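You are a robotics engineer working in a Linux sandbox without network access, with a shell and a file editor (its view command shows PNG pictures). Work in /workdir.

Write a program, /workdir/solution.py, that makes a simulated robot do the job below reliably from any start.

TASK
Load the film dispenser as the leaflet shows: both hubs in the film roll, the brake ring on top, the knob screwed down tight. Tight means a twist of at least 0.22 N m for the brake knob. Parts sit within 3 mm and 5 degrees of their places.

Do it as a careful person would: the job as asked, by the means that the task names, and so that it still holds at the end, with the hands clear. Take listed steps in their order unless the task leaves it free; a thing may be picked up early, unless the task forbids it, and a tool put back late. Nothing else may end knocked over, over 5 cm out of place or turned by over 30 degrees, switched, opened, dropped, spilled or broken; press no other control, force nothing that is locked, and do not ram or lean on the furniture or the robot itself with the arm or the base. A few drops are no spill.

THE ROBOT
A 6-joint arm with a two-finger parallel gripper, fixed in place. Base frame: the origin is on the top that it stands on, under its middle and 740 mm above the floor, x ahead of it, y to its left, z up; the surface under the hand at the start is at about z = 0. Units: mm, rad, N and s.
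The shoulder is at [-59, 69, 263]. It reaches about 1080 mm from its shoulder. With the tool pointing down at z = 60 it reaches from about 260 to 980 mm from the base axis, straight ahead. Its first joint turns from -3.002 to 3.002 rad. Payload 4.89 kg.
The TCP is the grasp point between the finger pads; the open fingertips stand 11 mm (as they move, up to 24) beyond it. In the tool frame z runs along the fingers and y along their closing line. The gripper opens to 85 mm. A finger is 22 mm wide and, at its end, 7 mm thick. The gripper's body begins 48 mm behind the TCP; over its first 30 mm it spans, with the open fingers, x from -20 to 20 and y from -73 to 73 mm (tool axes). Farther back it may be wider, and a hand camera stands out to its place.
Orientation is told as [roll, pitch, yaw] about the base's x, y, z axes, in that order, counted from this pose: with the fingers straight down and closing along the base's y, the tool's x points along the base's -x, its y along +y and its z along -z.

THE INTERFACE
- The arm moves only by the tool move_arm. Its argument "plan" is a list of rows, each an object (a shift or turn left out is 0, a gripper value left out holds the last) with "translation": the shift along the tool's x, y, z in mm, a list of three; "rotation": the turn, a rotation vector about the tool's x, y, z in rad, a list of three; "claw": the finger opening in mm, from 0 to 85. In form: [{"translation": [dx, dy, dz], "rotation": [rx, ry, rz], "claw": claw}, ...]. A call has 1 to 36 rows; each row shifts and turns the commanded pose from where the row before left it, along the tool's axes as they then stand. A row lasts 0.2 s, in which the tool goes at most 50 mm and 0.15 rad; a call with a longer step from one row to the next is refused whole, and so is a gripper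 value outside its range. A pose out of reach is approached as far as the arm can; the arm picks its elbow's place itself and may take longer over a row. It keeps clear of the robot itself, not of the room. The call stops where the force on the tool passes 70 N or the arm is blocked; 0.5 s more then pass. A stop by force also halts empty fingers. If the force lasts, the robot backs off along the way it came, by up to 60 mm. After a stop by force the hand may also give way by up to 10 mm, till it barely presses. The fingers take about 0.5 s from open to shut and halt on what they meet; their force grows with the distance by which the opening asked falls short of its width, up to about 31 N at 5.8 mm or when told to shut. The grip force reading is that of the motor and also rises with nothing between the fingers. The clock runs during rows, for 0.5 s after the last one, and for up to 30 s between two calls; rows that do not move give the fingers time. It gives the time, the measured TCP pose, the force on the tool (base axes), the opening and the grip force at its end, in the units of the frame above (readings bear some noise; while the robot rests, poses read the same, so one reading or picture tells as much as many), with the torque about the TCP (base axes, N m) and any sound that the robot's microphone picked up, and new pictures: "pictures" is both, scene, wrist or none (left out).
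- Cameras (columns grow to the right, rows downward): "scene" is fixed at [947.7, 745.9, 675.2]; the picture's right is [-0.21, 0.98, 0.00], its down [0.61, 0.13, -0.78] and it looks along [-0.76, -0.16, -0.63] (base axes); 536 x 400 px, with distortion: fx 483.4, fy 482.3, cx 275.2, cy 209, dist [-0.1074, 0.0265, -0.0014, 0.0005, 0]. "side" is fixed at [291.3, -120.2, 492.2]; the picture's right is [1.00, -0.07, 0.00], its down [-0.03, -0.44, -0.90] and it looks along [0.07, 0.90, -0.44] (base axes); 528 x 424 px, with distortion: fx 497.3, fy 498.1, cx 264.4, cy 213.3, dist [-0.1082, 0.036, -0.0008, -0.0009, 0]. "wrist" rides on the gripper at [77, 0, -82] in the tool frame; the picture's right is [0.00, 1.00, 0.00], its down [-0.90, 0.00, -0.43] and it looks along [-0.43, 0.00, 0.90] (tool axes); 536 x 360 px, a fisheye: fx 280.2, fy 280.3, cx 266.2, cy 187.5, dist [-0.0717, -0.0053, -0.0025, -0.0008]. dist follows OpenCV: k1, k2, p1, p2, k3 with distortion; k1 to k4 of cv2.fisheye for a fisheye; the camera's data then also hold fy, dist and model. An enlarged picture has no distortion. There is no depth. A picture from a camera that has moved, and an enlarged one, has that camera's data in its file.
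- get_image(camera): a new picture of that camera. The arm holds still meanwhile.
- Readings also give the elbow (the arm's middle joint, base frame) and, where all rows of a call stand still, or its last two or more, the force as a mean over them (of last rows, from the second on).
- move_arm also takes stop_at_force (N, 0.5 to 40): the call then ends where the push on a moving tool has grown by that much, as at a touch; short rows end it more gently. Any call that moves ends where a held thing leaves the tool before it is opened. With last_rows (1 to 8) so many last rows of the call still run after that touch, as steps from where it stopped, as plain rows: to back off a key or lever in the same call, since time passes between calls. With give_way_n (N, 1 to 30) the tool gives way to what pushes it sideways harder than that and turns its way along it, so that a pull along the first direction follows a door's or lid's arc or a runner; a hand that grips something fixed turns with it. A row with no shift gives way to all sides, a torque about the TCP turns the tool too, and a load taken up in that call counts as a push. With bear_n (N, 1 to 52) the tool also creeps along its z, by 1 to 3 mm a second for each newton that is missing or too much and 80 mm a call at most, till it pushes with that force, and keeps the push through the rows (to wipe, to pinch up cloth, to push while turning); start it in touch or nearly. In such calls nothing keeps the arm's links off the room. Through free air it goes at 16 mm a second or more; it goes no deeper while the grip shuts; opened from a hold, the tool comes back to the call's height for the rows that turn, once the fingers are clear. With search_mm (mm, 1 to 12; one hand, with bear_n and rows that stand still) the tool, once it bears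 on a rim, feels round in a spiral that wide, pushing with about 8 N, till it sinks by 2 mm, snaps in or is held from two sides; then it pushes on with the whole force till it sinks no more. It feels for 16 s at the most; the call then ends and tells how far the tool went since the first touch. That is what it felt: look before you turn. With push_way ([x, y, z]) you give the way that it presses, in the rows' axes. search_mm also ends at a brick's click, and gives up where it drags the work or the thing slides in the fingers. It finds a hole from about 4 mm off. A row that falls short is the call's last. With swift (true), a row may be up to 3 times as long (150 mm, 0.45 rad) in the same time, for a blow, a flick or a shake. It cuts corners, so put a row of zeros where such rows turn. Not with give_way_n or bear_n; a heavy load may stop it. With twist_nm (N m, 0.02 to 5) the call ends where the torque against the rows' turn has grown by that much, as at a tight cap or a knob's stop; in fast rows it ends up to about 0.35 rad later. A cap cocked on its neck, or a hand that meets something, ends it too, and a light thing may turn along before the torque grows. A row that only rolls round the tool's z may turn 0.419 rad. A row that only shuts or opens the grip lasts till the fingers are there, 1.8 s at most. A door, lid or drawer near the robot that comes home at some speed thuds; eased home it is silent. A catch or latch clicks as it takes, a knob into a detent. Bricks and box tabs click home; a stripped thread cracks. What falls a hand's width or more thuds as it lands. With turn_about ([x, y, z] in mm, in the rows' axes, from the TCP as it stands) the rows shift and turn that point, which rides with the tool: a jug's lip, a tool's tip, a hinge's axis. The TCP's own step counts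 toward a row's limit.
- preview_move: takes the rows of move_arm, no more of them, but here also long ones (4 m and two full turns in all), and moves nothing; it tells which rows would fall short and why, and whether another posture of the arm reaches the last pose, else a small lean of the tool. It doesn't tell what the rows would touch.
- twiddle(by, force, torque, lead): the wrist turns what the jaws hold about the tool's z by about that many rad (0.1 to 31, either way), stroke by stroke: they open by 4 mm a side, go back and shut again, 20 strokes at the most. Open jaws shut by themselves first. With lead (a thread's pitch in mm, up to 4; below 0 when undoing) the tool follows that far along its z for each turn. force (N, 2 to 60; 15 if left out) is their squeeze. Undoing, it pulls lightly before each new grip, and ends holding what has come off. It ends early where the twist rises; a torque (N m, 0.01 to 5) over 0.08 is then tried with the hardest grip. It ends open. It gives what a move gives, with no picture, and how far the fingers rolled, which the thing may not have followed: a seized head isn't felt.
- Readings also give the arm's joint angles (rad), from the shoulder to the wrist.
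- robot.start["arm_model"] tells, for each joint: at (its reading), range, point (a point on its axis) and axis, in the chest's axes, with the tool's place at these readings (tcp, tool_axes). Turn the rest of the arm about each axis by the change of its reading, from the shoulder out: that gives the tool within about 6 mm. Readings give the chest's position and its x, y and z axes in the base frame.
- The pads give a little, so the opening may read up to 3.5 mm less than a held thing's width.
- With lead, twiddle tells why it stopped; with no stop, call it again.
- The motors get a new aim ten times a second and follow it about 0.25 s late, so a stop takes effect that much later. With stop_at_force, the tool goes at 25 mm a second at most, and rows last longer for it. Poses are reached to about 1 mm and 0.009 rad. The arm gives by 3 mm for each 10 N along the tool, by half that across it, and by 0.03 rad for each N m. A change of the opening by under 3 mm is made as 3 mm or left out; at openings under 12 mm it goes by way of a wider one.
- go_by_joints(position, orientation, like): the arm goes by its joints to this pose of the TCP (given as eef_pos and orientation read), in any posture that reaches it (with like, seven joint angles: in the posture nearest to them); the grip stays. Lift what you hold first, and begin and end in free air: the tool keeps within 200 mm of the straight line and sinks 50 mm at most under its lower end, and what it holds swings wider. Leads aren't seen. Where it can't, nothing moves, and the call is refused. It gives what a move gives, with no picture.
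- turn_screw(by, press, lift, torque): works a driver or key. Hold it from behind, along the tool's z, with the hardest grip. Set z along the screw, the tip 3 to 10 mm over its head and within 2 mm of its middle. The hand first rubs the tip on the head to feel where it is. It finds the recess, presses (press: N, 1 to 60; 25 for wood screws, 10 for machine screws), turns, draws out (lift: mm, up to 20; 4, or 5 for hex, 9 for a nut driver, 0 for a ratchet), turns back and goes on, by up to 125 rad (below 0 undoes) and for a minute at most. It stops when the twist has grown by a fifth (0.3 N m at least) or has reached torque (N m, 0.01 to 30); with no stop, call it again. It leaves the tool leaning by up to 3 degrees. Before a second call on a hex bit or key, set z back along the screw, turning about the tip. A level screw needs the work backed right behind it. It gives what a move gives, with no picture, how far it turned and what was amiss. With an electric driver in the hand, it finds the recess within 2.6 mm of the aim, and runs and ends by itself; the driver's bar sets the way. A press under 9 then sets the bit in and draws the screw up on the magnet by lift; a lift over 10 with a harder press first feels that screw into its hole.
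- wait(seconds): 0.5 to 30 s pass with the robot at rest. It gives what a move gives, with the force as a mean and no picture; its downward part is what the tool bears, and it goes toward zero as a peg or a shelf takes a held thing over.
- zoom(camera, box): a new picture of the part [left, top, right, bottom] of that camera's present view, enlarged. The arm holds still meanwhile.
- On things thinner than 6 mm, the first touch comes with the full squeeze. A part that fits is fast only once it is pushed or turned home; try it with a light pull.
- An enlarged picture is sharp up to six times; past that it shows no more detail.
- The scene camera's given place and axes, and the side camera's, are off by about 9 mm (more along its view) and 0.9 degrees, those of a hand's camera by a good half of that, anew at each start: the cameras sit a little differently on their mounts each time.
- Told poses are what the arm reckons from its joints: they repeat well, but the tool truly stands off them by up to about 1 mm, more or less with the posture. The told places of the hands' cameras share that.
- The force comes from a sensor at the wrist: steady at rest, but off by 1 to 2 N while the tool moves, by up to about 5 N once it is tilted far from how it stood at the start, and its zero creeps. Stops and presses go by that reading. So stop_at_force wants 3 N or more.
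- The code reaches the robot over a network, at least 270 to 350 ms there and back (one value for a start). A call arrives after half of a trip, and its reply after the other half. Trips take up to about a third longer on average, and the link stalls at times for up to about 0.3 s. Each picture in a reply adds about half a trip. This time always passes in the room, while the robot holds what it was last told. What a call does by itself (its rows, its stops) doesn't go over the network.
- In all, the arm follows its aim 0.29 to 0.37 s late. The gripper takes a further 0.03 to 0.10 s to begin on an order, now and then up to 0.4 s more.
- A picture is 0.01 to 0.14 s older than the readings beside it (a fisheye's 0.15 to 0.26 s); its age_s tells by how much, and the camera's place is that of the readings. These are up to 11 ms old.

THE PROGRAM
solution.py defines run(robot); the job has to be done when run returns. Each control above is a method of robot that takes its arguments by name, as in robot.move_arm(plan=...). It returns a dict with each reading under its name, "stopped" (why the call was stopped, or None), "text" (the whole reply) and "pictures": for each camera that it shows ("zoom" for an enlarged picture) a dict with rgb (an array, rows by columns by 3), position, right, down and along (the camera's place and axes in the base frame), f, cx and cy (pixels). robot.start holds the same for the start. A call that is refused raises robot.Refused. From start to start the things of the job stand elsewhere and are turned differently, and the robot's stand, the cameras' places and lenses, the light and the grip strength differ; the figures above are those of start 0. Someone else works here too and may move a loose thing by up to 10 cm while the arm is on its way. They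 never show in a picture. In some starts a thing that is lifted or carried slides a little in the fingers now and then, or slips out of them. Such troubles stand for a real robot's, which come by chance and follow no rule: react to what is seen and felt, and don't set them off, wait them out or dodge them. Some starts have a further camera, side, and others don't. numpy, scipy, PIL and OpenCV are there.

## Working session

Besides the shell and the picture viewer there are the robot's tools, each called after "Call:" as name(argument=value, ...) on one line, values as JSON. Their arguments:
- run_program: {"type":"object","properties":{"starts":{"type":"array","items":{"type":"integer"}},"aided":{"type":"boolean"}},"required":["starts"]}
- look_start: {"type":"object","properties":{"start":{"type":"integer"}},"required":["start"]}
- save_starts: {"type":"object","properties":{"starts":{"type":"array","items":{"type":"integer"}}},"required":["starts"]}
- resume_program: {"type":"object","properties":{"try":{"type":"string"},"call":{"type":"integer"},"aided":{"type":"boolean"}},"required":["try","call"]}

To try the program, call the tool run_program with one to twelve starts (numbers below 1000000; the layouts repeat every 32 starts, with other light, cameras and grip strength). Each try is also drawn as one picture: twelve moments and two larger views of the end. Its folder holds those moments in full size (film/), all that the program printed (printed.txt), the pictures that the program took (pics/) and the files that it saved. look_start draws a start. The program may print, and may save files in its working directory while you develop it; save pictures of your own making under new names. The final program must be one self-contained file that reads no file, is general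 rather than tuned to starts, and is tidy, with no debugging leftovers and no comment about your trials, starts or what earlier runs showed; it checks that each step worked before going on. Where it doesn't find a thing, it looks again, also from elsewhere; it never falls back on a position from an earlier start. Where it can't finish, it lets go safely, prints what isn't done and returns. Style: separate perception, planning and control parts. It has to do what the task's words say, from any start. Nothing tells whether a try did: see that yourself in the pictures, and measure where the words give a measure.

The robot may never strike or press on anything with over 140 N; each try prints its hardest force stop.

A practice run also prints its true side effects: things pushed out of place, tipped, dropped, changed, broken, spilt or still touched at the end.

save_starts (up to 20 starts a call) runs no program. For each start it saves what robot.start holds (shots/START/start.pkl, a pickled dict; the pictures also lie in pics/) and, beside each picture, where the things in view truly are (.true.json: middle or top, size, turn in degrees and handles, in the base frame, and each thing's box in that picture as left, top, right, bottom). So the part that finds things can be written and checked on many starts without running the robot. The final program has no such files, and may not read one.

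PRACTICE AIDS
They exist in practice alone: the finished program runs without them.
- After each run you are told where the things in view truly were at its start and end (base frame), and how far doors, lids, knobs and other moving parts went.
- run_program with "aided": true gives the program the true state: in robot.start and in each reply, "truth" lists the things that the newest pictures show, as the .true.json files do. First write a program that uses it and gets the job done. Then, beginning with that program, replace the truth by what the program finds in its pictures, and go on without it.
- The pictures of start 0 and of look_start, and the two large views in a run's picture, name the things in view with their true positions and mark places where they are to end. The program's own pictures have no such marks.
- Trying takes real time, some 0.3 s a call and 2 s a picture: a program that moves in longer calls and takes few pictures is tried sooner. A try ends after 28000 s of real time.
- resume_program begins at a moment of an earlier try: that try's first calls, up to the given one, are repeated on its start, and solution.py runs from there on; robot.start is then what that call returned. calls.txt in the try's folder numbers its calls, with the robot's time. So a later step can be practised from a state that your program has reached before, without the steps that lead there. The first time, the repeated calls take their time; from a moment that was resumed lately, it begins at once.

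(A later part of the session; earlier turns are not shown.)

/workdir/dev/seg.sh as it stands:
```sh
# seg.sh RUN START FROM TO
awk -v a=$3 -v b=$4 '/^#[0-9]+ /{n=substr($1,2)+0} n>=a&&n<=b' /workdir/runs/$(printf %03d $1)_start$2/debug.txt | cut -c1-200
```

Call:
run_program(starts=[32,40,45,51,54,62], aided=true)

```text
start 32: the program ran to its end; ended at 532 s after 366 calls; force stops 0; side effects: none; picture: runs/016_start32/film.png
truly, at the start (base frame, mm): film dispenser middle [212.0, 590.0, 80.0], turned -112.0 degrees; black hub middle [345.0, 788.0, 16.0], turned -149.0 degrees; stretch film roll middle [442.0, 848.0, 50.0], turned 37.0 degrees; orange hub middle [473.0, 748.0, 17.0], turned 67.0 degrees; brake ring middle [147.0, 445.0, 5.0], turned -84.0 degrees; brake knob middle [244.0, 769.0, 13.0], turned 112.0 degrees; leaflet middle [137.0, 895.0, 133.0], turned 43.0 degrees
truly, at the end (base frame, mm): film dispenser middle [212.0, 590.0, 80.0], turned -112.0 degrees; black hub middle [222.0, 580.0, 30.0], turned -22.0 degrees; stretch film roll middle [442.0, 848.0, 50.0], turned 37.0 degrees; orange hub middle [473.0, 748.0, 17.0], turned 67.0 degrees; brake ring middle [147.0, 445.0, 5.0], turned -84.0 degrees; brake knob middle [244.0, 769.0, 13.0], turned 112.0 degrees; leaflet middle [137.0, 895.0, 133.0], turned 43.0 degrees
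[55] Setback: the black hub was not where it had been seen.
[67] Setback: the black hub left the fingers.
[98] Setback: TEST DROP black hub.
[185] Setback: the black hub is nowhere to be seen.
[275] Setback: the black hub is nowhere to be seen.
[366] GAVE UP
[366] END t 526.2

start 40: the program ran to its end; ended at 533 s after 355 calls; force stops 0; side effects: none; picture: runs/016_start40/film.png
truly, at the start (base frame, mm): film dispenser middle [244.0, -414.0, 80.0], turned 86.0 degrees; black hub middle [65.0, -314.0, 16.0], turned 92.0 degrees; stretch film roll middle [256.0, -786.0, 50.0], turned -64.0 degrees; orange hub middle [104.0, -535.0, 17.0], turned -108.0 degrees; brake ring middle [334.0, -226.0, 5.0], turned 100.0 degrees; brake knob middle [259.0, -263.0, 13.0], turned 114.0 degrees; leaflet middle [493.0, -314.0, 133.0], turned -95.0 degrees
truly, at the end (base frame, mm): film dispenser middle [244.0, -414.0, 80.0], turned 86.0 degrees; black hub middle [231.0, -437.0, 30.0], turned 129.0 degrees; stretch film roll middle [256.0, -786.0, 50.0], turned -64.0 degrees; orange hub middle [104.0, -535.0, 17.0], turned -108.0 degrees; brake ring middle [334.0, -226.0, 5.0], turned 100.0 degrees; brake knob middle [259.0, -263.0, 13.0], turned 114.0 degrees; leaflet middle [493.0, -314.0, 133.0], turned -95.0 degrees
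[56] Setback: TEST DROP black hub.
[153] Setback: the black hub is nowhere to be seen.
[253] Setback: the black hub is nowhere to be seen.
[355] GAVE UP
[355] END t 527.7

start 45: the program ran to its end; ended at 533 s after 321 calls; force stops 0; side effects: none; picture: runs/016_start45/film.png
truly, at the start (base frame, mm): film dispenser middle [487.0, 711.0, 80.0], turned 176.0 degrees; black hub middle [279.0, 653.0, 16.0], turned -60.0 degrees; stretch film roll middle [367.0, 822.0, 50.0], turned -119.0 degrees; orange hub middle [615.0, 782.0, 17.0], turned 31.0 degrees; brake ring middle [147.0, 537.0, 5.0], turned -150.0 degrees; brake knob middle [213.0, 505.0, 13.0], turned 8.0 degrees; leaflet middle [198.0, 945.0, 133.0], turned 42.0 degrees
truly, at the end (base frame, mm): film dispenser middle [524.0, 773.0, 80.0], turned -175.0 degrees; black hub middle [521.0, 800.0, 30.0], turned 104.0 degrees; stretch film roll middle [521.0, 800.0, 74.0], turned -72.0 degrees; orange hub middle [521.0, 800.0, 119.0], turned -45.0 degrees; brake ring middle [544.0, 755.0, 19.0], turned 117.0 degrees; brake knob middle [213.0, 505.0, 13.0], turned 8.0 degrees; leaflet middle [198.0, 945.0, 133.0], turned 42.0 degrees
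[52] Setback: the film dispenser was not where it had been seen.
[59] Setback: TEST DROP black hub.
[147] Setback: TEST DROP orange hub.
[242] Setback: TEST DROP brake ring.
[269] Setback: the brake ring is nowhere to be seen.
[295] Setback: the brake ring is nowhere to be seen.
[321] GAVE UP
[321] END t 532.2

start 51: the program ran to its end; ended at 1325 s after 841 calls; force stops 0; side effects: none; picture: runs/016_start51/film.png
truly, at the start (base frame, mm): film dispenser middle [615.0, 28.0, 80.0], turned -99.0 degrees; black hub middle [415.0, -129.0, 16.0], turned 128.0 degrees; stretch film roll middle [607.0, -104.0, 50.0], turned 162.0 degrees; orange hub middle [845.0, 6.0, 17.0], turned 140.0 degrees; brake ring middle [330.0, -254.0, 5.0], turned -46.0 degrees; brake knob middle [299.0, -174.0, 13.0], turned 165.0 degrees
truly, at the end (base frame, mm): film dispenser middle [615.0, 28.0, 80.0], turned -99.0 degrees; black hub middle [588.0, 32.0, 30.0], turned -26.0 degrees; stretch film roll middle [588.0, 33.0, 74.0], turned 89.0 degrees; orange hub middle [588.0, 33.0, 119.0], turned 44.0 degrees; brake ring middle [645.0, 51.0, 19.0], turned 33.0 degrees; brake knob middle [299.0, -174.0, 13.0], turned 165.0 degrees; leaflet middle [302.0, 216.0, 133.0], turned 3.0 degrees
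[54] Setback: TEST DROP black hub.
[156] Setback: the black hub left the fingers.
[319] Setback: the black hub was not where it had been seen.
[416] Setback: the orange hub left the fingers.
[479] Setback: the orange hub left the fingers.
[506] Setback: the orange hub left the fingers.
[529] Setback: the orange hub left the fingers.
[555] Setback: the orange hub left the fingers.
[628] Setback: TEST DROP orange hub.
[647] Setback: the orange hub left the fingers.
[750] Setback: TEST DROP brake ring.
[781] Setback: the brake ring is nowhere to be seen.
[811] Setback: the brake ring is nowhere to be seen.
[841] GAVE UP
[841] END t 1324.0

start 54: the program ran to its end; ended at 673 s after 466 calls; force stops 0; side effects: none; picture: runs/016_start54/film.png
truly, at the start (base frame, mm): film dispenser middle [309.0, 728.0, 80.0], turned 136.0 degrees; black hub middle [231.0, 553.0, 16.0], turned 110.0 degrees; stretch film roll middle [556.0, 773.0, 50.0], turned -1.0 degrees; orange hub middle [435.0, 847.0, 17.0], turned -99.0 degrees; brake ring middle [359.0, 610.0, 5.0], turned 72.0 degrees; brake knob middle [456.0, 678.0, 13.0], turned 78.0 degrees
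truly, at the end (base frame, mm): film dispenser middle [309.0, 728.0, 80.0], turned 136.0 degrees; black hub middle [290.0, 744.0, 30.0], turned 140.0 degrees; stretch film roll middle [556.0, 773.0, 50.0], turned -1.0 degrees; orange hub middle [435.0, 847.0, 17.0], turned -99.0 degrees; brake ring middle [359.0, 610.0, 5.0], turned 72.0 degrees; brake knob middle [456.0, 678.0, 13.0], turned 78.0 degrees; leaflet middle [216.0, 934.0, 133.0], turned 41.0 degrees
[57] Setback: TEST DROP black hub.
[145] Setback: the black hub is nowhere to be seen.
[246] Setback: the black hub is nowhere to be seen.
[359] Setback: the black hub was not where it had been seen.
[373] Setback: the black hub was not where it had been seen.
[466] GAVE UP
[466] END t 667.9

start 62: the program ran to its end; ended at 569 s after 370 calls; force stops 0; side effects: none; picture: runs/016_start62/film.png
truly, at the start (base frame, mm): film dispenser middle [178.0, -468.0, 80.0], turned -43.0 degrees; black hub middle [192.0, -269.0, 16.0], turned 120.0 degrees; stretch film roll middle [337.0, -642.0, 50.0], turned -20.0 degrees; orange hub middle [195.0, -760.0, 17.0], turned 68.0 degrees; brake ring middle [362.0, -364.0, 5.0], turned 6.0 degrees; brake knob middle [380.0, -482.0, 13.0], turned -11.0 degrees
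truly, at the end (base frame, mm): 
[59] Setback: TEST DROP black hub.
[166] Setback: the black hub is nowhere to be seen.
[273] Setback: the black hub is nowhere to be seen.
[370] GAVE UP
[370] END t 563.5
```

```bash
cd /workdir && bash dev/seg.sh 16 32 99 135 | grep -v "^#" | cut -c1-120; bash dev/seg.sh 16 45 243 269 | grep -v "^#"| cut -c1-120;  bash dev/seg.sh 16 40 57 80 | grep -v "^#"| cut -c1-120; python dev/drops.py 16
```

```text
 confirm film dispenser log 32 m 0.81 [186.1 599.8 -0.3] t0.1 moved [ 0.3 0.5 -0.3] ERR [-0.2 -0.3 0.1] tilt 0 0.2s
 on_spindle black hub log 34 m 0.44 None true [222.0, 580.0, 30.0] tilt 0 0.5s
LOCATE black hub
spots wrist 16 [[778.0, 1148.0, 5.0], [-8.0, 164.0, 5.0], [-134.0, 338.0, 5.0]]
 examine black hub log 35 m 0.44 None true [222.0, 580.0, 30.0] tilt 0 0.7s
 examine black hub log 36 m 0.38 None true [222.0, 580.0, 30.0] tilt 0 0.6s
 examine black hub log 37 m 0.56 None true [222.0, 580.0, 30.0] tilt 0 0.8s
spots scene 17 [[-26.0, 176.0, 5.0], [550.0, 368.0, 5.0]]
spots wrist 18 [[394.0, 182.0, 5.0], [730.0, 500.0, 5.0], [838.0, 608.0, 5.0]]
 examine black hub log 38 m 0.54 None true [222.0, 580.0, 30.0] tilt 0 0.9s
 examine black hub log 39 m 0.56 None true [222.0, 580.0, 30.0] tilt 0 1.1s
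 examine black hub log 40 m 0.56 None true [222.0, 580.0, 30.0] tilt 0 0.8s
 examine black hub log 41 m 0.29 None true [222.0, 580.0, 30.0] tilt 0 0.8s
spots side 19 [[766.0, 758.0, 5.0], [808.0, 860.0, 5.0], [862.0, 638.0, 5.0]]
spots wrist 20 [[826.0, 632.0, 5.0], [778.0, 1148.0, 5.0], [904.0, 1016.0, 5.0]]
 examine black hub log 42 m 0.53 None true [222.0, 580.0, 30.0] tilt 0 1.1s
 examine black hub log 43 m 0.09 None true [222.0, 580.0, 30.0] tilt 0 1.1s
 examine black hub log 44 m 0.36 None true [222.0, 580.0, 30.0] tilt 0 1.0s
 examine black hub log 45 m 0.34 None true [222.0, 580.0, 30.0] tilt 0 0.9s
spots wrist 21 [[628.0, 638.0, 5.0], [580.0, 776.0, 5.0], [736.0, 794.0, 5.0]]
 examine black hub log 46 m 0.03 None true [222.0, 580.0, 30.0] tilt 0 0.9s
 examine black hub log 47 m 0.28 None true [222.0, 580.0, 30.0] tilt 0 1.1s
 examine black hub log 48 m 0.00 None true [222.0, 580.0, 30.0] tilt 0 0.8s
 examine black hub log 49 m 0.00 None true [222.0, 580.0, 30.0] tilt 0 0.6s
spots wrist 22 [[976.0, 938.0, 5.0], [268.0, 80.0, 5.0]]
 examine black hub log 50 m 0.31 None true [222.0, 580.0, 30.0] tilt 0 0.9s
 examine black hub log 51 m 0.21 None true [222.0, 580.0, 30.0] tilt 0 1.1s
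 examine black hub log 52 m 0.71 None true [222.0, 580.0, 30.0] tilt 0 0.9s
 confirm film dispenser log 56 m 0.82 [521.2 799.6 -0.1] t0.0 moved [ 0. -0.4 -0.1] ERR [-0.4 -0.7 0.3] tilt 0 0.3s
 on_spindle brake ring log 58 m 0.18 None true [544.0, 755.0, 19.0] tilt 0 0.6s
LOCATE brake ring
spots wrist 14 []
spots scene 15 []
spots side 16 []
spots wrist 17 []
 examine brake ring log 59 m 0.29 None true [544.0, 755.0, 19.0] tilt 0 0.9s
spots wrist 18 []
 examine brake ring log 60 m 0.58 None true [544.0, 755.0, 19.0] tilt 0 0.8s
spots scene 19 []
spots side 20 []
spots wrist 21 []
 examine brake ring log 61 m 0.59 None true [544.0, 755.0, 19.0] tilt 0 0.7s
spots wrist 22 []
 examine brake ring log 62 m 0.48 None true [544.0, 755.0, 19.0] tilt 0 0.7s
>> Setback: the brake ring is nowhere to be seen.
INSPECT_SPINDLE brake ring
 confirm film dispenser log 14 m 0.84 [ 271.4 -416.8 -0.5] t0.0 moved [-0.3 -1. -0.5] ERR [-0.1 -0.7 -0.2] tilt 0 0.2s
 on_spindle black hub log 16 m 0.13 None true [231.0, -437.0, 30.0] tilt 0 0.6s
LOCATE black hub
spots wrist 11 []
spots scene 12 [[472.0, -22.0, 5.0], [220.0, 362.0, 5.0], [142.0, 332.0, 5.0]]
spots wrist 13 []
 examine black hub log 17 m 0.23 None true [231.0, -437.0, 30.0] tilt 0 0.8s
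spots wrist 14 [[280.0, 368.0, 5.0], [178.0, -154.0, 5.0]]
 examine black hub log 18 m 0.39 None true [231.0, -437.0, 30.0] tilt 0 1.0s
 examine black hub log 19 m 0.44 None true [231.0, -437.0, 30.0] tilt 0 1.1s
 examine black hub log 20 m 0.00 None true [231.0, -437.0, 30.0] tilt 0 0.6s
spots side 15 [[496.0, -160.0, 5.0], [586.0, -274.0, 5.0], [-224.0, -382.0, 5.0]]
spots wrist 16 []
 examine black hub log 21 m 0.00 None true [231.0, -437.0, 30.0] tilt 0 0.5s
016_start32 black hub from [336. 695.  71.] at [157. 604. 219.] 26 21 end [-16. 574.  -1.] tilt 0 dist 176
016_start51 black hub from [635.  -5.  72.] at [625. -10. 122.] 16 5 end [392. 100.  19.] tilt 0 dist 257
016_start51 orange hub from [846.   7.  80.] at [740.   3. 229.] 23 14 end [924. 115.  34.] tilt 180 dist 215
016_start51 orange hub from [ 510. -150.   80.] at [527. -99. 114.] 16 6 end [614. -63.  34.] tilt 180 dist 94
016_start51 orange hub from [612. -64.  59.] at [ 521. -150.  112.] 22 22 end [ 405. -142.   34.] tilt 180 dist 116
016_start51 orange hub from [ 404. -143.   59.] at [ 491. -148.   61.] 20 11 end [ 434. -160.   34.] tilt 180 dist 58
016_start51 orange hub from [ 432. -160.   59.] at [ 488. -154.   62.] 16 11 end [ 431. -168.   34.] tilt 180 dist 59
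016_start51 orange hub from [ 591. -108.   25.] at [ 591. -109.   60.] 3 3 end [ 594. -102.   34.] tilt 180 dist 7
```

```bash
cd /workdir && ls dev dev/src && wc -l dev/src/* && cat dev/src/01_head.py dev/src/02_models.py
```

```text
dev:
a.png
b.png
bench.py
build.sh
bundle.py
col.py
common.py
debug.py
det.py
drops.py
e1.py
e2.py
e3.py
leaf.pkl
lib0.py
m4.pkl
m4b.pkl
m_scene.png
m_side.png
m_wrist.png
measure.py
mont.py
plan.py
plan2.py
plan3.py
pole.py
rp.py
seg.sh
shape.py
sol.py
spots.py
src
stat.py
sub.py
t.py
v1.py
v2.py
v3.py
vl.py
x_drop.py
x_prev.py
x_t2.py
x_tight.py
x_tip.py

dev/src:
01_head.py
02_models.py
03_fit.py
04_eyes.py
05_plan.py
06_control.py
  178 dev/src/01_head.py
  173 dev/src/02_models.py
  321 dev/src/03_fit.py
  132 dev/src/04_eyes.py
  419 dev/src/05_plan.py
  425 dev/src/06_control.py
 1648 total
"""Load the film dispenser: black hub, film roll, orange hub, brake ring, brake knob.

Sections: geometry, models of the things and the hand, perception, planning, control, the job.
Units are mm, rad, N and N m. A pose is a 4 x 4 matrix in the robot's base frame.
"""
from dataclasses import dataclass, field
from functools import cached_property, lru_cache
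from itertools import islice, product

import cv2
import numpy as np
from scipy import ndimage
from scipy.optimize import least_squares
from scipy.spatial import ConvexHull
from scipy.spatial.transform import Rotation

# ======================================================================================
# Geometry
# ======================================================================================

UP = np.array([0.0, 0.0, 1.0])


def frame(axes=None, origin=(0, 0, 0)):
    """Pose(s) from axes and origin(s); leading dimensions broadcast."""
    axes = np.eye(3) if axes is None else np.asarray(axes)
    origin = np.asarray(origin, float)
    pose = np.zeros(np.broadcast_shapes(axes.shape[:-2], origin.shape[:-1]) + (4, 4))
    pose[..., :3, :3], pose[..., :3, 3], pose[..., 3, 3] = axes, origin, 1.0
    return pose


def turn(axis, angle):
    """Rotation matrices about the coordinate axis 'x', 'y' or 'z'."""
    angle = np.asarray(angle, float)
    return Rotation.from_euler(axis, angle.reshape(-1, 1)).as_matrix().reshape(angle.shape + (3, 3))


def rotation_vector(axes):
    return Rotation.from_matrix(axes).as_rotvec()


def apply(pose, points):
    """Points (n x 3) carried by one pose, or by each of several."""
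    return np.asarray(points, float) @ np.swapaxes(pose[..., :3, :3], -1, -2) + pose[..., None, :3, 3]


def point_of(pose, point):
    return pose[..., :3, :3] @ np.asarray(point, float) + pose[..., :3, 3]


def shifted(pose, shift):
    return frame(pose[..., :3, :3], pose[..., :3, 3] + shift)


def nudged(pose, change):
    """The pose shifted by change[:3] and turned on the spot by change[3:], in base axes."""
    return frame(Rotation.from_rotvec(change[3:]).as_matrix() @ pose[:3, :3], pose[:3, 3] + change[:3])


def length(vectors):
    return np.linalg.norm(vectors, axis=-1)


def apart(poses, other):
    """How far poses are from another, with turns counted at a hand's length."""
    return length(apply(poses - other, 100 * np.eye(3))).max(axis=-1)


def unit(vectors):
    return vectors / (length(vectors)[..., None] + 1e-12)


def wrapped(angle):
    return (angle + np.pi) % (2 * np.pi) - np.pi


def bearing(vector):
    return np.arctan2(vector[..., 1], vector[..., 0])


def heading(angle):
    """Level unit vector(s) with that bearing."""
    return np.stack([np.cos(angle), np.sin(angle), np.zeros_like(angle)], axis=-1)


def all_round(count):
    return np.arange(count) * 2 * np.pi / count


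def tilt_of(pose):
    return float(np.arccos(np.clip(pose[2, 2], -1, 1)))


def tool_axes(yaw, lean):
    """The hand with a level closing line. A positive lean brings its camera to the top."""
    return turn("z", yaw) @ np.diag([-1.0, 1.0, -1.0]) @ turn("y", lean)


def yaw_of(tool):
    return bearing(tool[..., :3, 1]) - np.pi / 2


class Convex:
    """A convex solid, as the cameras see it."""

    def __init__(self, points):
        hull = ConvexHull(points)
        self.points, self.volume = hull.points, hull.volume
        self.facets = hull.equations
        self.planes = np.unique(hull.equations.round(5), axis=0)
        facet, corner = np.nonzero(hull.neighbors > np.arange(len(hull.neighbors))[:, None])
        self.edge_facets = np.column_stack([facet, hull.neighbors[facet, corner]])
        self.edges = hull.points[hull.simplices[facet[:, None], (corner[:, None] + [1, 2]) % 3]]

    def rim(self, eye):
        """The edges that bound the solid as seen from the eye."""
        facing = (self.facets[:, :3] @ eye + self.facets[:, 3] > 0)[self.edge_facets]
        return self.edges[facing[:, 0] != facing[:, 1]]

    def crosses(self, eye, points, beyond=0.0):
        """Whether the sight line to each point, and so far beyond it, passes through the solid."""
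        slope = unit(points - eye) @ self.planes[:, :3].T + 1e-12
        meet = -(self.planes[:, :3] @ eye + self.planes[:, 3] + 0.05) / slope
        enter = np.where(slope < 0, meet, 0.0).max(axis=1)
        leave = np.where(slope > 0, meet, np.inf).min(axis=1)
        return np.minimum(leave, length(points - eye) + beyond) > enter


@dataclass(frozen=True)
class Block:
    """A box whose upright edges may be rounded, up to a cylinder; used for clearances."""
    low: tuple
    high: tuple
    rounding: float = 0.0

    def distance(self, points):
        low, high = np.array(self.low, float), np.array(self.high, float)
        out = np.abs(points - (low + high) / 2) - (high - low) / 2
        x, y, z = out[..., 0] + self.rounding, out[..., 1] + self.rounding, out[..., 2]
        side = np.hypot(np.maximum(x, 0), np.maximum(y, 0)) + np.minimum(np.maximum(x, y), 0) - self.rounding
        return np.hypot(np.maximum(side, 0), np.maximum(z, 0)) + np.minimum(np.maximum(side, z), 0)

    def raised(self, height):
        return Block(self.low[:2] + (self.low[2] + height,), self.high[:2] + (self.high[2] + height,), self.rounding)

    def corners(self):
        return np.array(list(product(*zip(self.low, self.high))), float)

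    def skin(self, spacing):
        """Points spread over the surface."""
        ticks = [np.linspace(a, b, int(np.ceil((b - a) / spacing)) + 1) for a, b in zip(self.low, self.high)]
        points = np.array(list(product(*ticks)))
        points = points[((points == self.low) | (points == self.high)).any(axis=1)]
        core = np.clip(points[:, :2], np.add(self.low[:2], self.rounding), np.subtract(self.high[:2], self.rounding))
        points[:, :2] = core + self.rounding * unit(points[:, :2] - core)
        return points


def cylinder(radius, bottom, top, x=0.0, y=0.0):
    return Block((x - radius, y - radius, bottom), (x + radius, y + radius, top), radius)


def circle(radius, z, count=48):
    return radius * heading(all_round(count)) + z * UP


def lathe(*profile, y=0.0):
    """A convex solid of revolution from (radius, height) pairs."""
    return Convex(np.vstack([circle(radius, z) for radius, z in profile]) + [0, y, 0])


def loop(points):
    """The edges of the closed line through the points."""
    points = np.asarray(points, float)
    return np.stack([points, np.roll(points, -1, axis=0)], axis=1)


# ======================================================================================
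# Models: each thing's frame has its origin under its axis, the right way up
# ======================================================================================

SPINDLE_TOP = 161.0
PLATE_TOP = 14.0
THREAD_PITCH = 1.25
TIGHT_TWIST = 0.22


@dataclass(eq=False)
class Thing:
    name: str
    colours: tuple
    solids: list                 # what bounds it in a picture
    lines: list                  # crisp edges on its faces
    blocks: list                 # what the hand keeps clear of
    rests: tuple = (0.0,)        # tilts at which it can lie
    period: float = 0.0          # the turn about its axis after which it looks the same; 0 if round
    seat: float = 0.0            # height of its foot in the loaded dispenser
    waist: tuple = ()            # (radius, bottom, top) of the band that it is held by for loading
    girth: tuple = ()            # the same for its widest band, used to turn it over
    releases: tuple = (0.0,)     # tilts at which it can be set down while it is turned upright, the best first
    reversible: bool = False     # both ends are alike
    points: np.ndarray = field(init=False)
    middle: np.ndarray = field(init=False)
    size: float = field(init=False)
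    skins: list = field(init=False)

    def __post_init__(self):
        self.points = np.vstack([solid.points for solid in self.solids])
        self.middle = np.average([solid.points.mean(axis=0) for solid in self.solids], axis=0,
                                 weights=[solid.volume for solid in self.solids])
        self.size = float(length(self.points - self.middle).max())
        self.skins = [block.skin(min(12, 1.5 * block.rounding)) for block in self.blocks]

    def resting(self, axes, spot, floor=0.0):
        """Its pose when it lies with these axes on the floor, its middle over the spot."""
        x, y = spot[:2] - (axes @ self.middle)[:2]
        return frame(axes, (x, y, floor - (self.points @ axes[2]).min()))


def plate_outline(z, inset=0.0):
    corners = [(35, 85, 20), (-35, 85, 20), (-25, -20, 30), (25, -20, 30)]
    return np.vstack([(radius - inset) * heading(np.pi / 2 * (i + np.linspace(0, 1, 6))) + (x, y, z)
                      for i, (x, y, radius) in enumerate(corners)])


def knob_lobes(pair):
    """Two opposite lobes of the knob."""
    angles = pair * np.pi / 3 + np.add.outer([0, np.pi], [-0.41, -0.11, 0, 0.11, 0.41]).ravel()
    radii = np.tile([19.1, 20.75, 21, 20.75, 19.1], 2)[:, None]
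    return Convex(np.vstack([heading(angles) * np.minimum(radii, most) + z * UP
                             for most, z in ((19, 7), (21, 9.8), (21, 22), (18, 25))]))


DISPENSER = Thing(
    "film dispenser", ("blue",),
    solids=[Convex(np.vstack([plate_outline(2), plate_outline(13), plate_outline(PLATE_TOP, 1)])),
            lathe((4, PLATE_TOP), (4, 158.5), (3, SPINDLE_TOP)),
            lathe((10.5, 28), (13.9, 33), (15, 81), (13.9, 125), (10.8, 130), y=84)],
    lines=[loop(circle(3, SPINDLE_TOP)), loop([(-35, 43, 14.2), (35, 43, 14.2), (35, 57, 14.2), (-35, 57, 14.2)])],
    blocks=[Block((-55, -50, 0), (55, 105, PLATE_TOP - 3), 20),      # the fingertips may come right down to the plate
            cylinder(4, 0, SPINDLE_TOP), cylinder(15, 0, 130, y=84)],
    period=2 * np.pi)
BLACK_HUB = Thing(
    "black hub", ("black",),
    solids=[lathe((28, 0), (28, 10)), lathe((18.7, 10), (18.7, 27), (16, 32))],
    lines=[loop(circle(4.5, 32)), loop(circle(6.5, 0))],
    blocks=[cylinder(28, 0, 10), cylinder(18.7, 10, 32)],
    rests=(0.0, 2.07, np.pi), seat=14, waist=(18.7, 10, 27), girth=(28, 0, 10), releases=(0.3, 0.6, 1.8, 2.07))
ROLL = Thing(
    "film roll", ("film", "black"),
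    solids=[lathe((22, 0), (27.9, 1), (27.9, 99), (22, 100))],
    lines=[loop(circle(radius, z)) for radius in (20.2, 22) for z in (0, 100)],
    blocks=[cylinder(28, 0, 100)],
    rests=(0.0, np.pi / 2), seat=24, waist=(28, 75, 100), girth=(28, 30, 70), reversible=True)
ORANGE_HUB = Thing(
    "orange hub", ("orange",),
    solids=[lathe((16, 0), (18.7, 5), (18.7, 22)), lathe((25, 22), (25, 33), (24, 34))],
    lines=[loop(circle(4.5, 34)), loop(circle(6.5, 0))],
    blocks=[cylinder(18.7, 0, 22), cylinder(25, 22, 34)],
    rests=(0.0, 1.22, np.pi), seat=102, waist=(25, 22, 33), girth=(25, 22, 33), releases=(0.0, 1.22, 1.57, 1.85))
RING = Thing(
    "brake ring", ("green",),
    solids=[lathe((18, 0), (18, 10))],
    lines=[loop(circle(5.5, 10)), loop(circle(5.5, 0))],
    blocks=[cylinder(18, 0, 10)],
    rests=(0.0, np.pi / 2), seat=136, waist=(18, 0, 10), girth=(18, 0, 10), releases=(0.0, 0.3, 0.6),
    reversible=True)
KNOB = Thing(
    "brake knob", ("red",),
    solids=[lathe((10, 0), (10, 7)), lathe((18.9, 7), (18.9, 22), (18, 25)), *map(knob_lobes, range(3))],
    lines=[loop(circle(4.3, 25)), loop(circle(18, 25)), loop(circle(5.4, 0)), loop(circle(10, 0))],
    blocks=[cylinder(10, 0, 7), cylinder(21, 7, 25)],
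    rests=(0.0, 0.7, np.pi / 2, 2.9, np.pi), period=np.pi / 3, seat=146, waist=(21, 3, 22), girth=(21, 10, 22),
    releases=(0.0, np.pi / 2, 1.75))

PARTS = (BLACK_HUB, ROLL, ORANGE_HUB, RING, KNOB)     # in the leaflet's order


@lru_cache(maxsize=None)
def dispenser_with(count):
    """The dispenser with its first few parts on their seats, as one thing."""
    parts = PARTS[:count]
    return Thing(
        DISPENSER.name, DISPENSER.colours,
        solids=DISPENSER.solids + [Convex(solid.points + part.seat * UP) for part in parts for solid in part.solids],
        lines=DISPENSER.lines + [line + part.seat * UP for part in parts for line in part.lines],
        blocks=DISPENSER.blocks + [block.raised(part.seat) for part in parts for block in part.blocks],
        period=DISPENSER.period)


# The leaflet's frame has its origin at the middle of its foot; it leans back towards +y and the wall.
LEAFLET_FACE = frame(turn("x", np.pi / 3))
LEAFLET_CARD = Block((-210, 0, -4), (210, 305, 0))
LEAFLET_PROP = Block((-210, 60, 0), (210, 195, 100))
LEAFLET_PRINT = {
    "green": [(-151, 78), (-115, 129)],
    "red": [(-49, 76), (-14, 129), (42, 117), (155, 48)],
    "orange": [(186, 262), (143, 230)],
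    "blue": [(-171, 162), (-125, 182), (-116, 256), (28, 30), (87, 57), (126, 100), (181, 100), (127, 27), (186, 27)],
    "black": [(-50, 202), (-15, 261), (-136, 217), (70, 100)],
    "white": [(72, 289), (145, 289), (-180, 99), (-78, 99), (-180, 217), (85, 19), (-118, 156), (18, 100), (16, 217)]}
WALL = Block((-2000, 195, 0), (2000, 2000, 2000))
BENCH = Block((-680, -620, -50), (680, 195, 200))     # where things are sought, in the leaflet's frame

STAND = (Block((-128, -213, 0), (150, 140, 100)), cylinder(80, 100, 345, x=60), cylinder(36, 100, 1200, x=-90, y=-172))

PAD_HALF_WIDTH = 11.0
PAD_LENGTH = 37.5
WIDEST_OPENING = 85.0
WRIST_CAMERA = (77, 0, -82)


def fingertip(opening):
    """How far the fingertips stand beyond the TCP."""
    return float(np.interp(opening, (0, 37, 50, 60, 85), (24, 23, 21.2, 19, 11)))


@dataclass
class Load:
    """A part in the fingers, with its pose in the tool frame."""
    part: Thing
    pose: np.ndarray


@dataclass
class Hand:
    """The hand in the tool frame, with its solids for hiding and its skin (less the fingers) for clearances."""
    blocks: list
    solids: list
    skin: np.ndarray
    tips: np.ndarray


@lru_cache(maxsize=None)
def hand_model(opening):
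    half, tip = opening / 2, fingertip(opening)

    def both_sides(reach, inner, outer, back, front):
        return [Block((-reach, inner, back), (reach, outer, front)), Block((-reach, -outer, back), (reach, -inner, front))]

    fingers = (both_sides(PAD_HALF_WIDTH, half, half + 7, tip - PAD_LENGTH, tip)
               + both_sides(PAD_HALF_WIDTH, half, half + 13, tip - PAD_LENGTH, tip - 7))
    body = (both_sides(15, half + 1, half + 31, tip - 58, tip - 37)
            + both_sides(19.5, max(half - 14, 8), max(half + 31, 62), -95, tip - 52)
            + [Block((-19.5, -38, -103), (19.5, 38, -48)), cylinder(37.5, -153, -103), cylinder(42, -242, -153),
               Block((-54, -20, -121), (-30, 20, -84)),
               Block((37, -6, -130), (66, 6, -111)), Block((65, -12, -116), (99, 12, -84))])
    return Hand(fingers + body, [Convex(block.corners()) for block in fingers + body[:5]],
                np.vstack([block.skin(25) for block in body]), np.vstack([block.corners() for block in fingers]))
```

```bash
cd /workdir && cat dev/src/03_fit.py
```

```text
# ======================================================================================
# Perception
# ======================================================================================

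# Bounds on log(red / green), log(blue / green) and log(brightness), each counted from the bench's own.
COLOURS = {
    "black": ((-0.25, -0.35, -9), (0.35, 0.2, -0.75)),
    "white": ((-0.12, -0.12, -0.7), (0.12, 0.12, 9)),
    "film": ((-0.17, -0.08, -1.2), (-0.04, 0.025, 0.3)),
    "orange": ((0.33, -9, -1.5), (1.3, -0.27, 9)),
    "green": ((-9, -9, -2), (-0.22, -0.15, 9)),
    "red": ((0.33, -0.22, -2.5), (9, 0.2, 9)),
    "blue": ((-9, 0.16, -2), (0.0, 9, 9))}


class View:
    """A picture with its lens, the camera's pose, and the (solid, pose) pairs that may block the sight."""

    def __init__(self, picture, mount_error=None):
        self.rgb = picture["rgb"]
        self.shape = np.array(self.rgb.shape[1::-1])
        self.lens = np.array([[picture["f"], 0, picture["cx"]],
                              [0, picture.get("fy", picture["f"]), picture["cy"]], [0, 0, 1.0]])
        self.distortion = np.array(picture.get("dist", np.zeros(5)), float)
        self.fisheye = picture.get("model") == "fisheye"
        axes = np.column_stack([picture["right"], picture["down"], picture["along"]])
        self.told = frame(Rotation.from_matrix(axes).as_matrix(), picture["position"])
        self.pose = self.told if mount_error is None else self.told @ mount_error
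        self.blockers = []
        self._gradients = {}

    @property
    def eye(self):
        return self.pose[:3, 3]

    def project(self, points):
        """Pixels of the points; those far outside the lens's field land far outside the picture."""
        local = apply(np.linalg.inv(self.pose), np.reshape(points, (-1, 3)))
        ahead = unit(local)[:, 2] > (0.7 if self.distortion.any() and not self.fisheye else 0.25)
        flat = local[:, :2] / np.where(ahead, local[:, 2], np.inf)[:, None]
        square = (flat ** 2).sum(axis=1, keepdims=True)
        if self.fisheye:
            angle = np.arctan(np.sqrt(square))
            flat = unit(flat) * angle * np.polyval([*self.distortion[::-1], 1], angle ** 2)
        else:
            k1, k2, p1, p2, k3 = self.distortion
            flat = flat * (np.polyval([k3, k2, k1, 1], square) + 2 * flat @ [[p2], [p1]]) + square * [p2, p1]
        return np.where(ahead[:, None], flat * self.lens.diagonal()[:2] + self.lens[:2, 2], -1e4)

    def rays(self, pixels):
        undistort = cv2.fisheye.undistortPoints if self.fisheye else cv2.undistortPoints
        flat = undistort(np.array(pixels, float).reshape(-1, 1, 2), self.lens, self.distortion)[:, 0]
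        return unit(np.column_stack([flat, np.ones(len(flat))])) @ self.pose[:3, :3].T

    def at_height(self, pixels, z):
        """Where the pixels' sight lines come down to that height."""
        rays = self.rays(pixels)
        return self.eye + rays * (z - self.eye[2]) / np.minimum(rays[:, 2:], -1e-3)

    def holds(self, pixels, border=0):
        return ((pixels >= border) & (pixels <= self.shape - 1 - border)).all(axis=-1)

    def scale(self, point):
        """Pixels to a millimetre at that point."""
        sight = point - self.eye
        return self.lens[0, 0] / (length(sight) if self.fisheye else max(sight @ self.pose[:3, 2], length(sight) / 4))

    def sees(self, points, border=0):
        return self.holds(self.project(points), border) & ~self.blocked(points)

    def blocked(self, points):
        hidden = np.zeros(len(points), bool)
        for solid, pose in self.blockers:
            back = np.linalg.inv(pose)
            hidden |= solid.crosses(point_of(back, self.eye), apply(back, points))
        return hidden

    @cached_property
    def tones(self):
        red, green, blue = np.log(cv2.GaussianBlur(self.rgb.astype(np.float32), (0, 0), 1.0) + 5).transpose(2, 0, 1)
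        tones = np.dstack([red - green, blue - green, np.max([red, green, blue], axis=0)])
        greys = tones[(np.abs(tones[..., :2] - (0, -0.04)) < (0.17, 0.2)).all(axis=2)]
        if len(greys) < 100:
            return tones - (0, 0, 5)
        return tones - np.median(greys[greys[:, 2] > np.percentile(greys[:, 2], 90) - 0.6], axis=0)

    def shows(self, colour):
        """One where the picture has that colour, else zero."""
        low, high = COLOURS[colour]
        return ((self.tones > low) & (self.tones < high)).all(axis=2).astype(np.float32)

    def gradients(self, shrink=1):
        """Colour gradients (along columns, along rows) in units of the picture's grain."""
        if shrink not in self._gradients:
            image = np.log(self.rgb.astype(np.float32) + 25)
            image = cv2.resize(image, None, fx=1 / shrink, fy=1 / shrink, interpolation=cv2.INTER_AREA)
            image = cv2.GaussianBlur(image, (0, 0), 1.0 if shrink == 1 else 0.5)
            image = 2 * image - image.mean(axis=2, keepdims=True)      # hue counts more than shade
            across, down = cv2.Scharr(image, -1, 1, 0) / 32, cv2.Scharr(image, -1, 0, 1) / 32
            grain = float(np.median(length(across))) + 0.001
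            self._gradients[shrink] = across / grain, down / grain
        return self._gradients[shrink]


def sample(image, pixels):
    """The image at an (m x n x 2) array of pixels; zero outside."""
    return cv2.remap(image, pixels.astype(np.float32), None, cv2.INTER_LINEAR)


def outline(thing, pose, view, spacing):
    """Visible points of the thing's outline and lines, so many pixels apart: in its frame, as pixels, and their normals."""
    eye = point_of(np.linalg.inv(pose), view.eye)
    rims = np.vstack([solid.rim(eye) for solid in thing.solids])
    edges = np.vstack([rims] + thing.lines)
    per_radian = view.scale(point_of(pose, thing.middle)) * length(thing.middle - eye)
    ends = np.cumsum(length(unit(edges[:, 1] - eye) - unit(edges[:, 0] - eye))) * per_radian
    along = np.interp(np.arange(0, ends[-1], spacing), np.r_[0, ends], np.arange(len(ends) + 1))
    index = np.minimum(along.astype(int), len(ends) - 1)
    way = edges[index, 1] - edges[index, 0]
    points = edges[index, 0] + way * (along - index)[:, None]
    # The rim of a part of one colour does not stand out against the part itself.
    beyond = np.where((index < len(rims)) & (thing in PARTS), np.inf, 0.0)
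    bare = ~np.any([solid.crosses(eye, points, beyond) for solid in thing.solids], axis=0)
    points, way = points[bare], way[bare]
    pixels = view.project(apply(pose, points))
    tangents = unit(view.project(apply(pose, points + 0.1 * unit(way))) - pixels)
    seen = np.flatnonzero(view.sees(apply(pose, points), 3))
    seen = seen[np.unique(pixels[seen] // spacing, axis=0, return_index=True)[1]]      # edges that coincide count once
    return points[seen], pixels[seen], tangents[seen, ::-1] * [1, -1]


def edge_offsets(view, pixels, normals, reach):
    """For each outline pixel: the way along its normal to the likeliest edge, and whether there is one."""
    steps = np.arange(-np.ceil(reach) - 1, np.ceil(reach) + 2)
    tangents = normals[:, ::-1] * [1, -1]
    spots = pixels[:, None] + steps[:, None] * normals[:, None]
    across, down = (np.mean([sample(gradient, spots + side * tangents[:, None]) for side in (-3, 0, 3)], axis=0)
                    for gradient in view.gradients())
    strength, askew = (length(across * way[:, None, :1] + down * way[:, None, 1:]) for way in (normals, tangents))
    before, here, after = strength[:, :-2], strength[:, 1:-1], strength[:, 2:]
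    peaks = (here >= before) & (here > after) & (here > 1.8) & (here > 2.5 * askew[:, 1:-1])
    merit = peaks * np.sqrt(here) * np.exp(-(steps[1:-1] / reach) ** 2)
    best = np.arange(len(pixels)), merit.argmax(axis=1)
    bend = np.minimum(before[best] - 2 * here[best] + after[best], -1e-6)
    return steps[1:-1][best[1]] + np.clip(0.5 * (before[best] - after[best]) / bend, -1, 1), peaks[best]


def support(thing, pose, view):
    """The share of the thing's visible outline that has an edge right on it."""
    points, pixels, normals = outline(thing, pose, view, 3)
    if len(points) < 50:
        return 0.0
    offsets, found = edge_offsets(view, pixels, normals, 3.0)
    return float(np.mean(found & (np.abs(offsets) < 1.5)))


def refine(thing, guess, view, slack, reaches=(4.0, 2.5, 1.5, 1.0, 0.6, 0.6)):
    """Draw the outline onto the picture's edges. slack: how far each of the six freedoms may be off."""
    change = np.zeros(6)
    slack = np.asarray(slack, float)
    probes = np.diag([0.01] * 3 + [1e-4] * 3)
    for reach in reaches:
        pose = nudged(guess, change)
        points, pixels, normals = outline(thing, pose, view, 3)
        if len(points) < 30:
            break
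        reach = float(np.clip(reach * view.scale(point_of(pose, thing.middle)), 2.5, 40))
        offsets, found = edge_offsets(view, pixels, normals, reach)
        slopes = np.column_stack([((view.project(apply(nudged(guess, change + probe), points)) - pixels)
                                   * normals).sum(axis=1) / probe.sum() for probe in probes])
        step = np.zeros(6)
        for width in reach * np.array([0.6, 0.4, 0.25, 0.2]):
            weights = 0.3 * found / (1 + ((offsets - slopes @ step) / width) ** 2) ** 2
            step = np.linalg.solve(slopes.T @ (weights[:, None] * slopes) + np.diag(slack ** -2),
                                   slopes.T @ (weights * offsets) - change / slack ** 2)
        change = change + step
    return nudged(guess, change)


class OutlineSearch:
    """Slides outlines over a coarse copy of a picture to where edges run the same way."""
    SHRINK, WAYS = 3, 12

    def __init__(self, view, reach):
        self.view = view
        self.reach = int(np.clip(reach / self.SHRINK, 2, 70))
        across, down = view.gradients(self.SHRINK)
        self.maps = []
        for x, y, _ in heading(np.arange(self.WAYS) * np.pi / self.WAYS):
            strength = np.maximum(length(across * x + down * y) - 1.5 * length(down * x - across * y), 0)
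            near = cv2.dilate((strength / (strength + 6)).astype(np.float32), np.ones((3, 3)))
            self.maps.append(np.pad(cv2.GaussianBlur(near, (0, 0), 1.0), (self.reach, self.reach + 1)))

    def slide(self, thing, pose):
        """(merit, pose) after the best level shift."""
        _, pixels, normals = outline(thing, pose, self.view, 9)
        if len(pixels) < 20:
            return 0.0, pose
        ways = np.round(bearing(normals) / np.pi * self.WAYS).astype(int) % self.WAYS
        side = 2 * self.reach + 1
        merit = sum(self.maps[way][row:row + side, column:column + side]
                    for way, (column, row) in zip(ways, (pixels / self.SHRINK).astype(int))) / (len(pixels) + 10)
        shift = (np.array(np.unravel_index(merit.argmax(), merit.shape))[::-1] - self.reach) * self.SHRINK
        middle = point_of(pose, thing.middle)
        return float(merit.max()), shifted(pose, self.view.at_height(self.view.project(middle) + shift, middle[2])[0] - middle)


def colour_share(thing, pose, view):
    """The share of the thing's visible bulk that has its colour."""
    body = max(thing.solids[:2], key=lambda solid: solid.volume).points
    middle = body.mean(axis=0)
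    points = apply(pose, np.vstack([middle + share * (body - middle) for share in (0.4, 0.8)]))
    pixels = view.project(points)[view.sees(points)]
    return float(sample(view.shows(thing.colours[0]), pixels[None]).mean()) if len(pixels) else 0.0


def share_in_sight(thing, pose, view):
    return float(view.sees(apply(pose, thing.points)).mean())


@dataclass
class Match:
    pose: np.ndarray
    merit: float

    def __lt__(self, other):
        return self.merit < other.merit


def match(thing, guess, view, slack):
    """The refined pose, with a merit from 0 to 1 for how well the picture's edges bear it out."""
    pose = refine(thing, guess, view, slack)
    at_its_height = np.exp(-((pose[2, 3] - guess[2, 3]) / (9 * slack[2])) ** 2)
    return Match(pose, support(thing, pose, view) * at_its_height)


def matches(thing, guesses, search, slack):
    """The matches that come of the most promising guesses."""
    slid = sorted((search.slide(thing, guess) for guess in guesses), key=lambda found: -found[0])
    return [match(thing, search.slide(thing, pose)[1], search.view, slack) for _, pose in slid[:6]]


def discounted(thing, found, view):
    """The match, with less merit if the thing's colour is lacking or most of it would be hidden."""
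    colour, sight = colour_share(thing, found.pose, view), share_in_sight(thing, found.pose, view)
    return Match(found.pose, found.merit * min(1.0, 0.6 + 4 * colour) * min(1.0, 0.4 + sight))


def attitudes(thing, tilts):
    """The axes that tell apart how the thing looks at these tilts."""
    for tilt in tilts:
        lying = 0 < tilt < np.pi
        spins = np.arange(0, thing.period - 0.01, np.pi / 6 if lying else np.pi / 12) if thing.period else [0.0]
        for yaw, spin in product(all_round(16) if lying else [0.0], spins):
            yield turn("z", yaw) @ turn("y", tilt) @ turn("z", spin)


SURE, LIKELY, POOR = 0.8, 0.6, 0.4                         # merits of a match
STANDING = (10, 10, 1.0, 0.003, 0.003, 0.3)                # slacks: flat on a surface of known height,
LYING = (10, 10, 1.5, 0.04, 0.04, 0.3)                     # on its side,
ANYHOW = (10, 10, 10, 0.3, 0.3, 0.3)                       # or propped against something


def recognise(thing, view, spot, reach, floors, standing=STANDING):
    """The best match for the thing within reach of the spot, however it lies on one of the floors."""
    search = OutlineSearch(view, reach * view.scale(spot))
    trials = [((0.0,), standing, 0.0)]
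    if thing in PARTS:
        trials += [(thing.rests[1:], LYING, LIKELY),
                   (np.arange(0.35, np.pi / 2 if thing.reversible else np.pi, 0.4), ANYHOW, (LIKELY + SURE) / 2)]
    best = Match(frame(origin=spot), 0.0)
    for tilts, slack, least in trials:
        guesses = [thing.resting(axes, spot, floor) for axes in attitudes(thing, tilts) for floor in floors]
        found = max(discounted(thing, found, view) for found in matches(thing, guesses, search, slack))
        if found.merit > max(best.merit + 0.08, least):
            best = found
        if best.merit > SURE:
            break
    return best


PLAN_STEP = 6.0
PLAN_GRID = np.stack(np.meshgrid(np.arange(-500, 1250, PLAN_STEP), np.arange(-1150, 1150, PLAN_STEP), [0.0]), axis=-1)[:, :, 0]


def from_above(view, image, height):
    """The image laid out on the plan grid, as if all that it shows were at that height."""
    return sample(image, view.project(PLAN_GRID + height * UP).reshape(PLAN_GRID.shape[:2] + (2,)))


def colour_spots(thing, view):
    """Places where a patch of the thing's colour and size stands out, the likeliest first."""
    spots, merits = [], []
    radius = min(thing.size, 60.0 if thing not in PARTS else 28.0) / PLAN_STEP
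    for colour, height in zip(thing.colours, (thing.solids[0].points[:, 2].mean(), thing.points[:, 2].max())):
        plan = from_above(view, view.shows(colour), height)
        merit = cv2.GaussianBlur(plan, (0, 0), 0.6 * radius) - cv2.GaussianBlur(plan, (0, 0), 2.2 * radius)
        peaks = (merit > 0.1) & (merit == ndimage.maximum_filter(merit, int(3 * radius)))
        bench_around = cv2.GaussianBlur(from_above(view, view.shows("white"), height), (0, 0), 2.2 * radius)
        spots.append(PLAN_GRID[peaks] + height * UP)
        merits.append(merit[peaks] * (0.1 + bench_around[peaks] ** 2))
    spots = np.vstack(spots)[np.argsort(-np.concatenate(merits))]
    return spots[~view.blocked(spots)]


def find_leaflet(view):
    """The pose at which the leaflet's coloured prints fall on patches of their colours."""
    prints = []
    for colour, places in LEAFLET_PRINT.items():
        image = view.shows(colour)
        for point in apply(LEAFLET_FACE, [(u, v, 0) for u, v in places]):
            near = cv2.dilate(from_above(view, image, point[2]), np.ones((3, 3)))
            prints.append((point, cv2.GaussianBlur(near, (0, 0), 1.0)))
    best = Match(frame(), 0.0)
    for axes in turn("z", all_round(180)):
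        merit = sum(np.roll(plan, -np.round((axes @ point)[1::-1] / PLAN_STEP).astype(int), axis=(0, 1))
                    for point, plan in prints) / len(prints)
        if merit.max() > best.merit:
            best = Match(frame(axes, PLAN_GRID.reshape(-1, 3)[merit.argmax()]), float(merit.max()))
    return best
```

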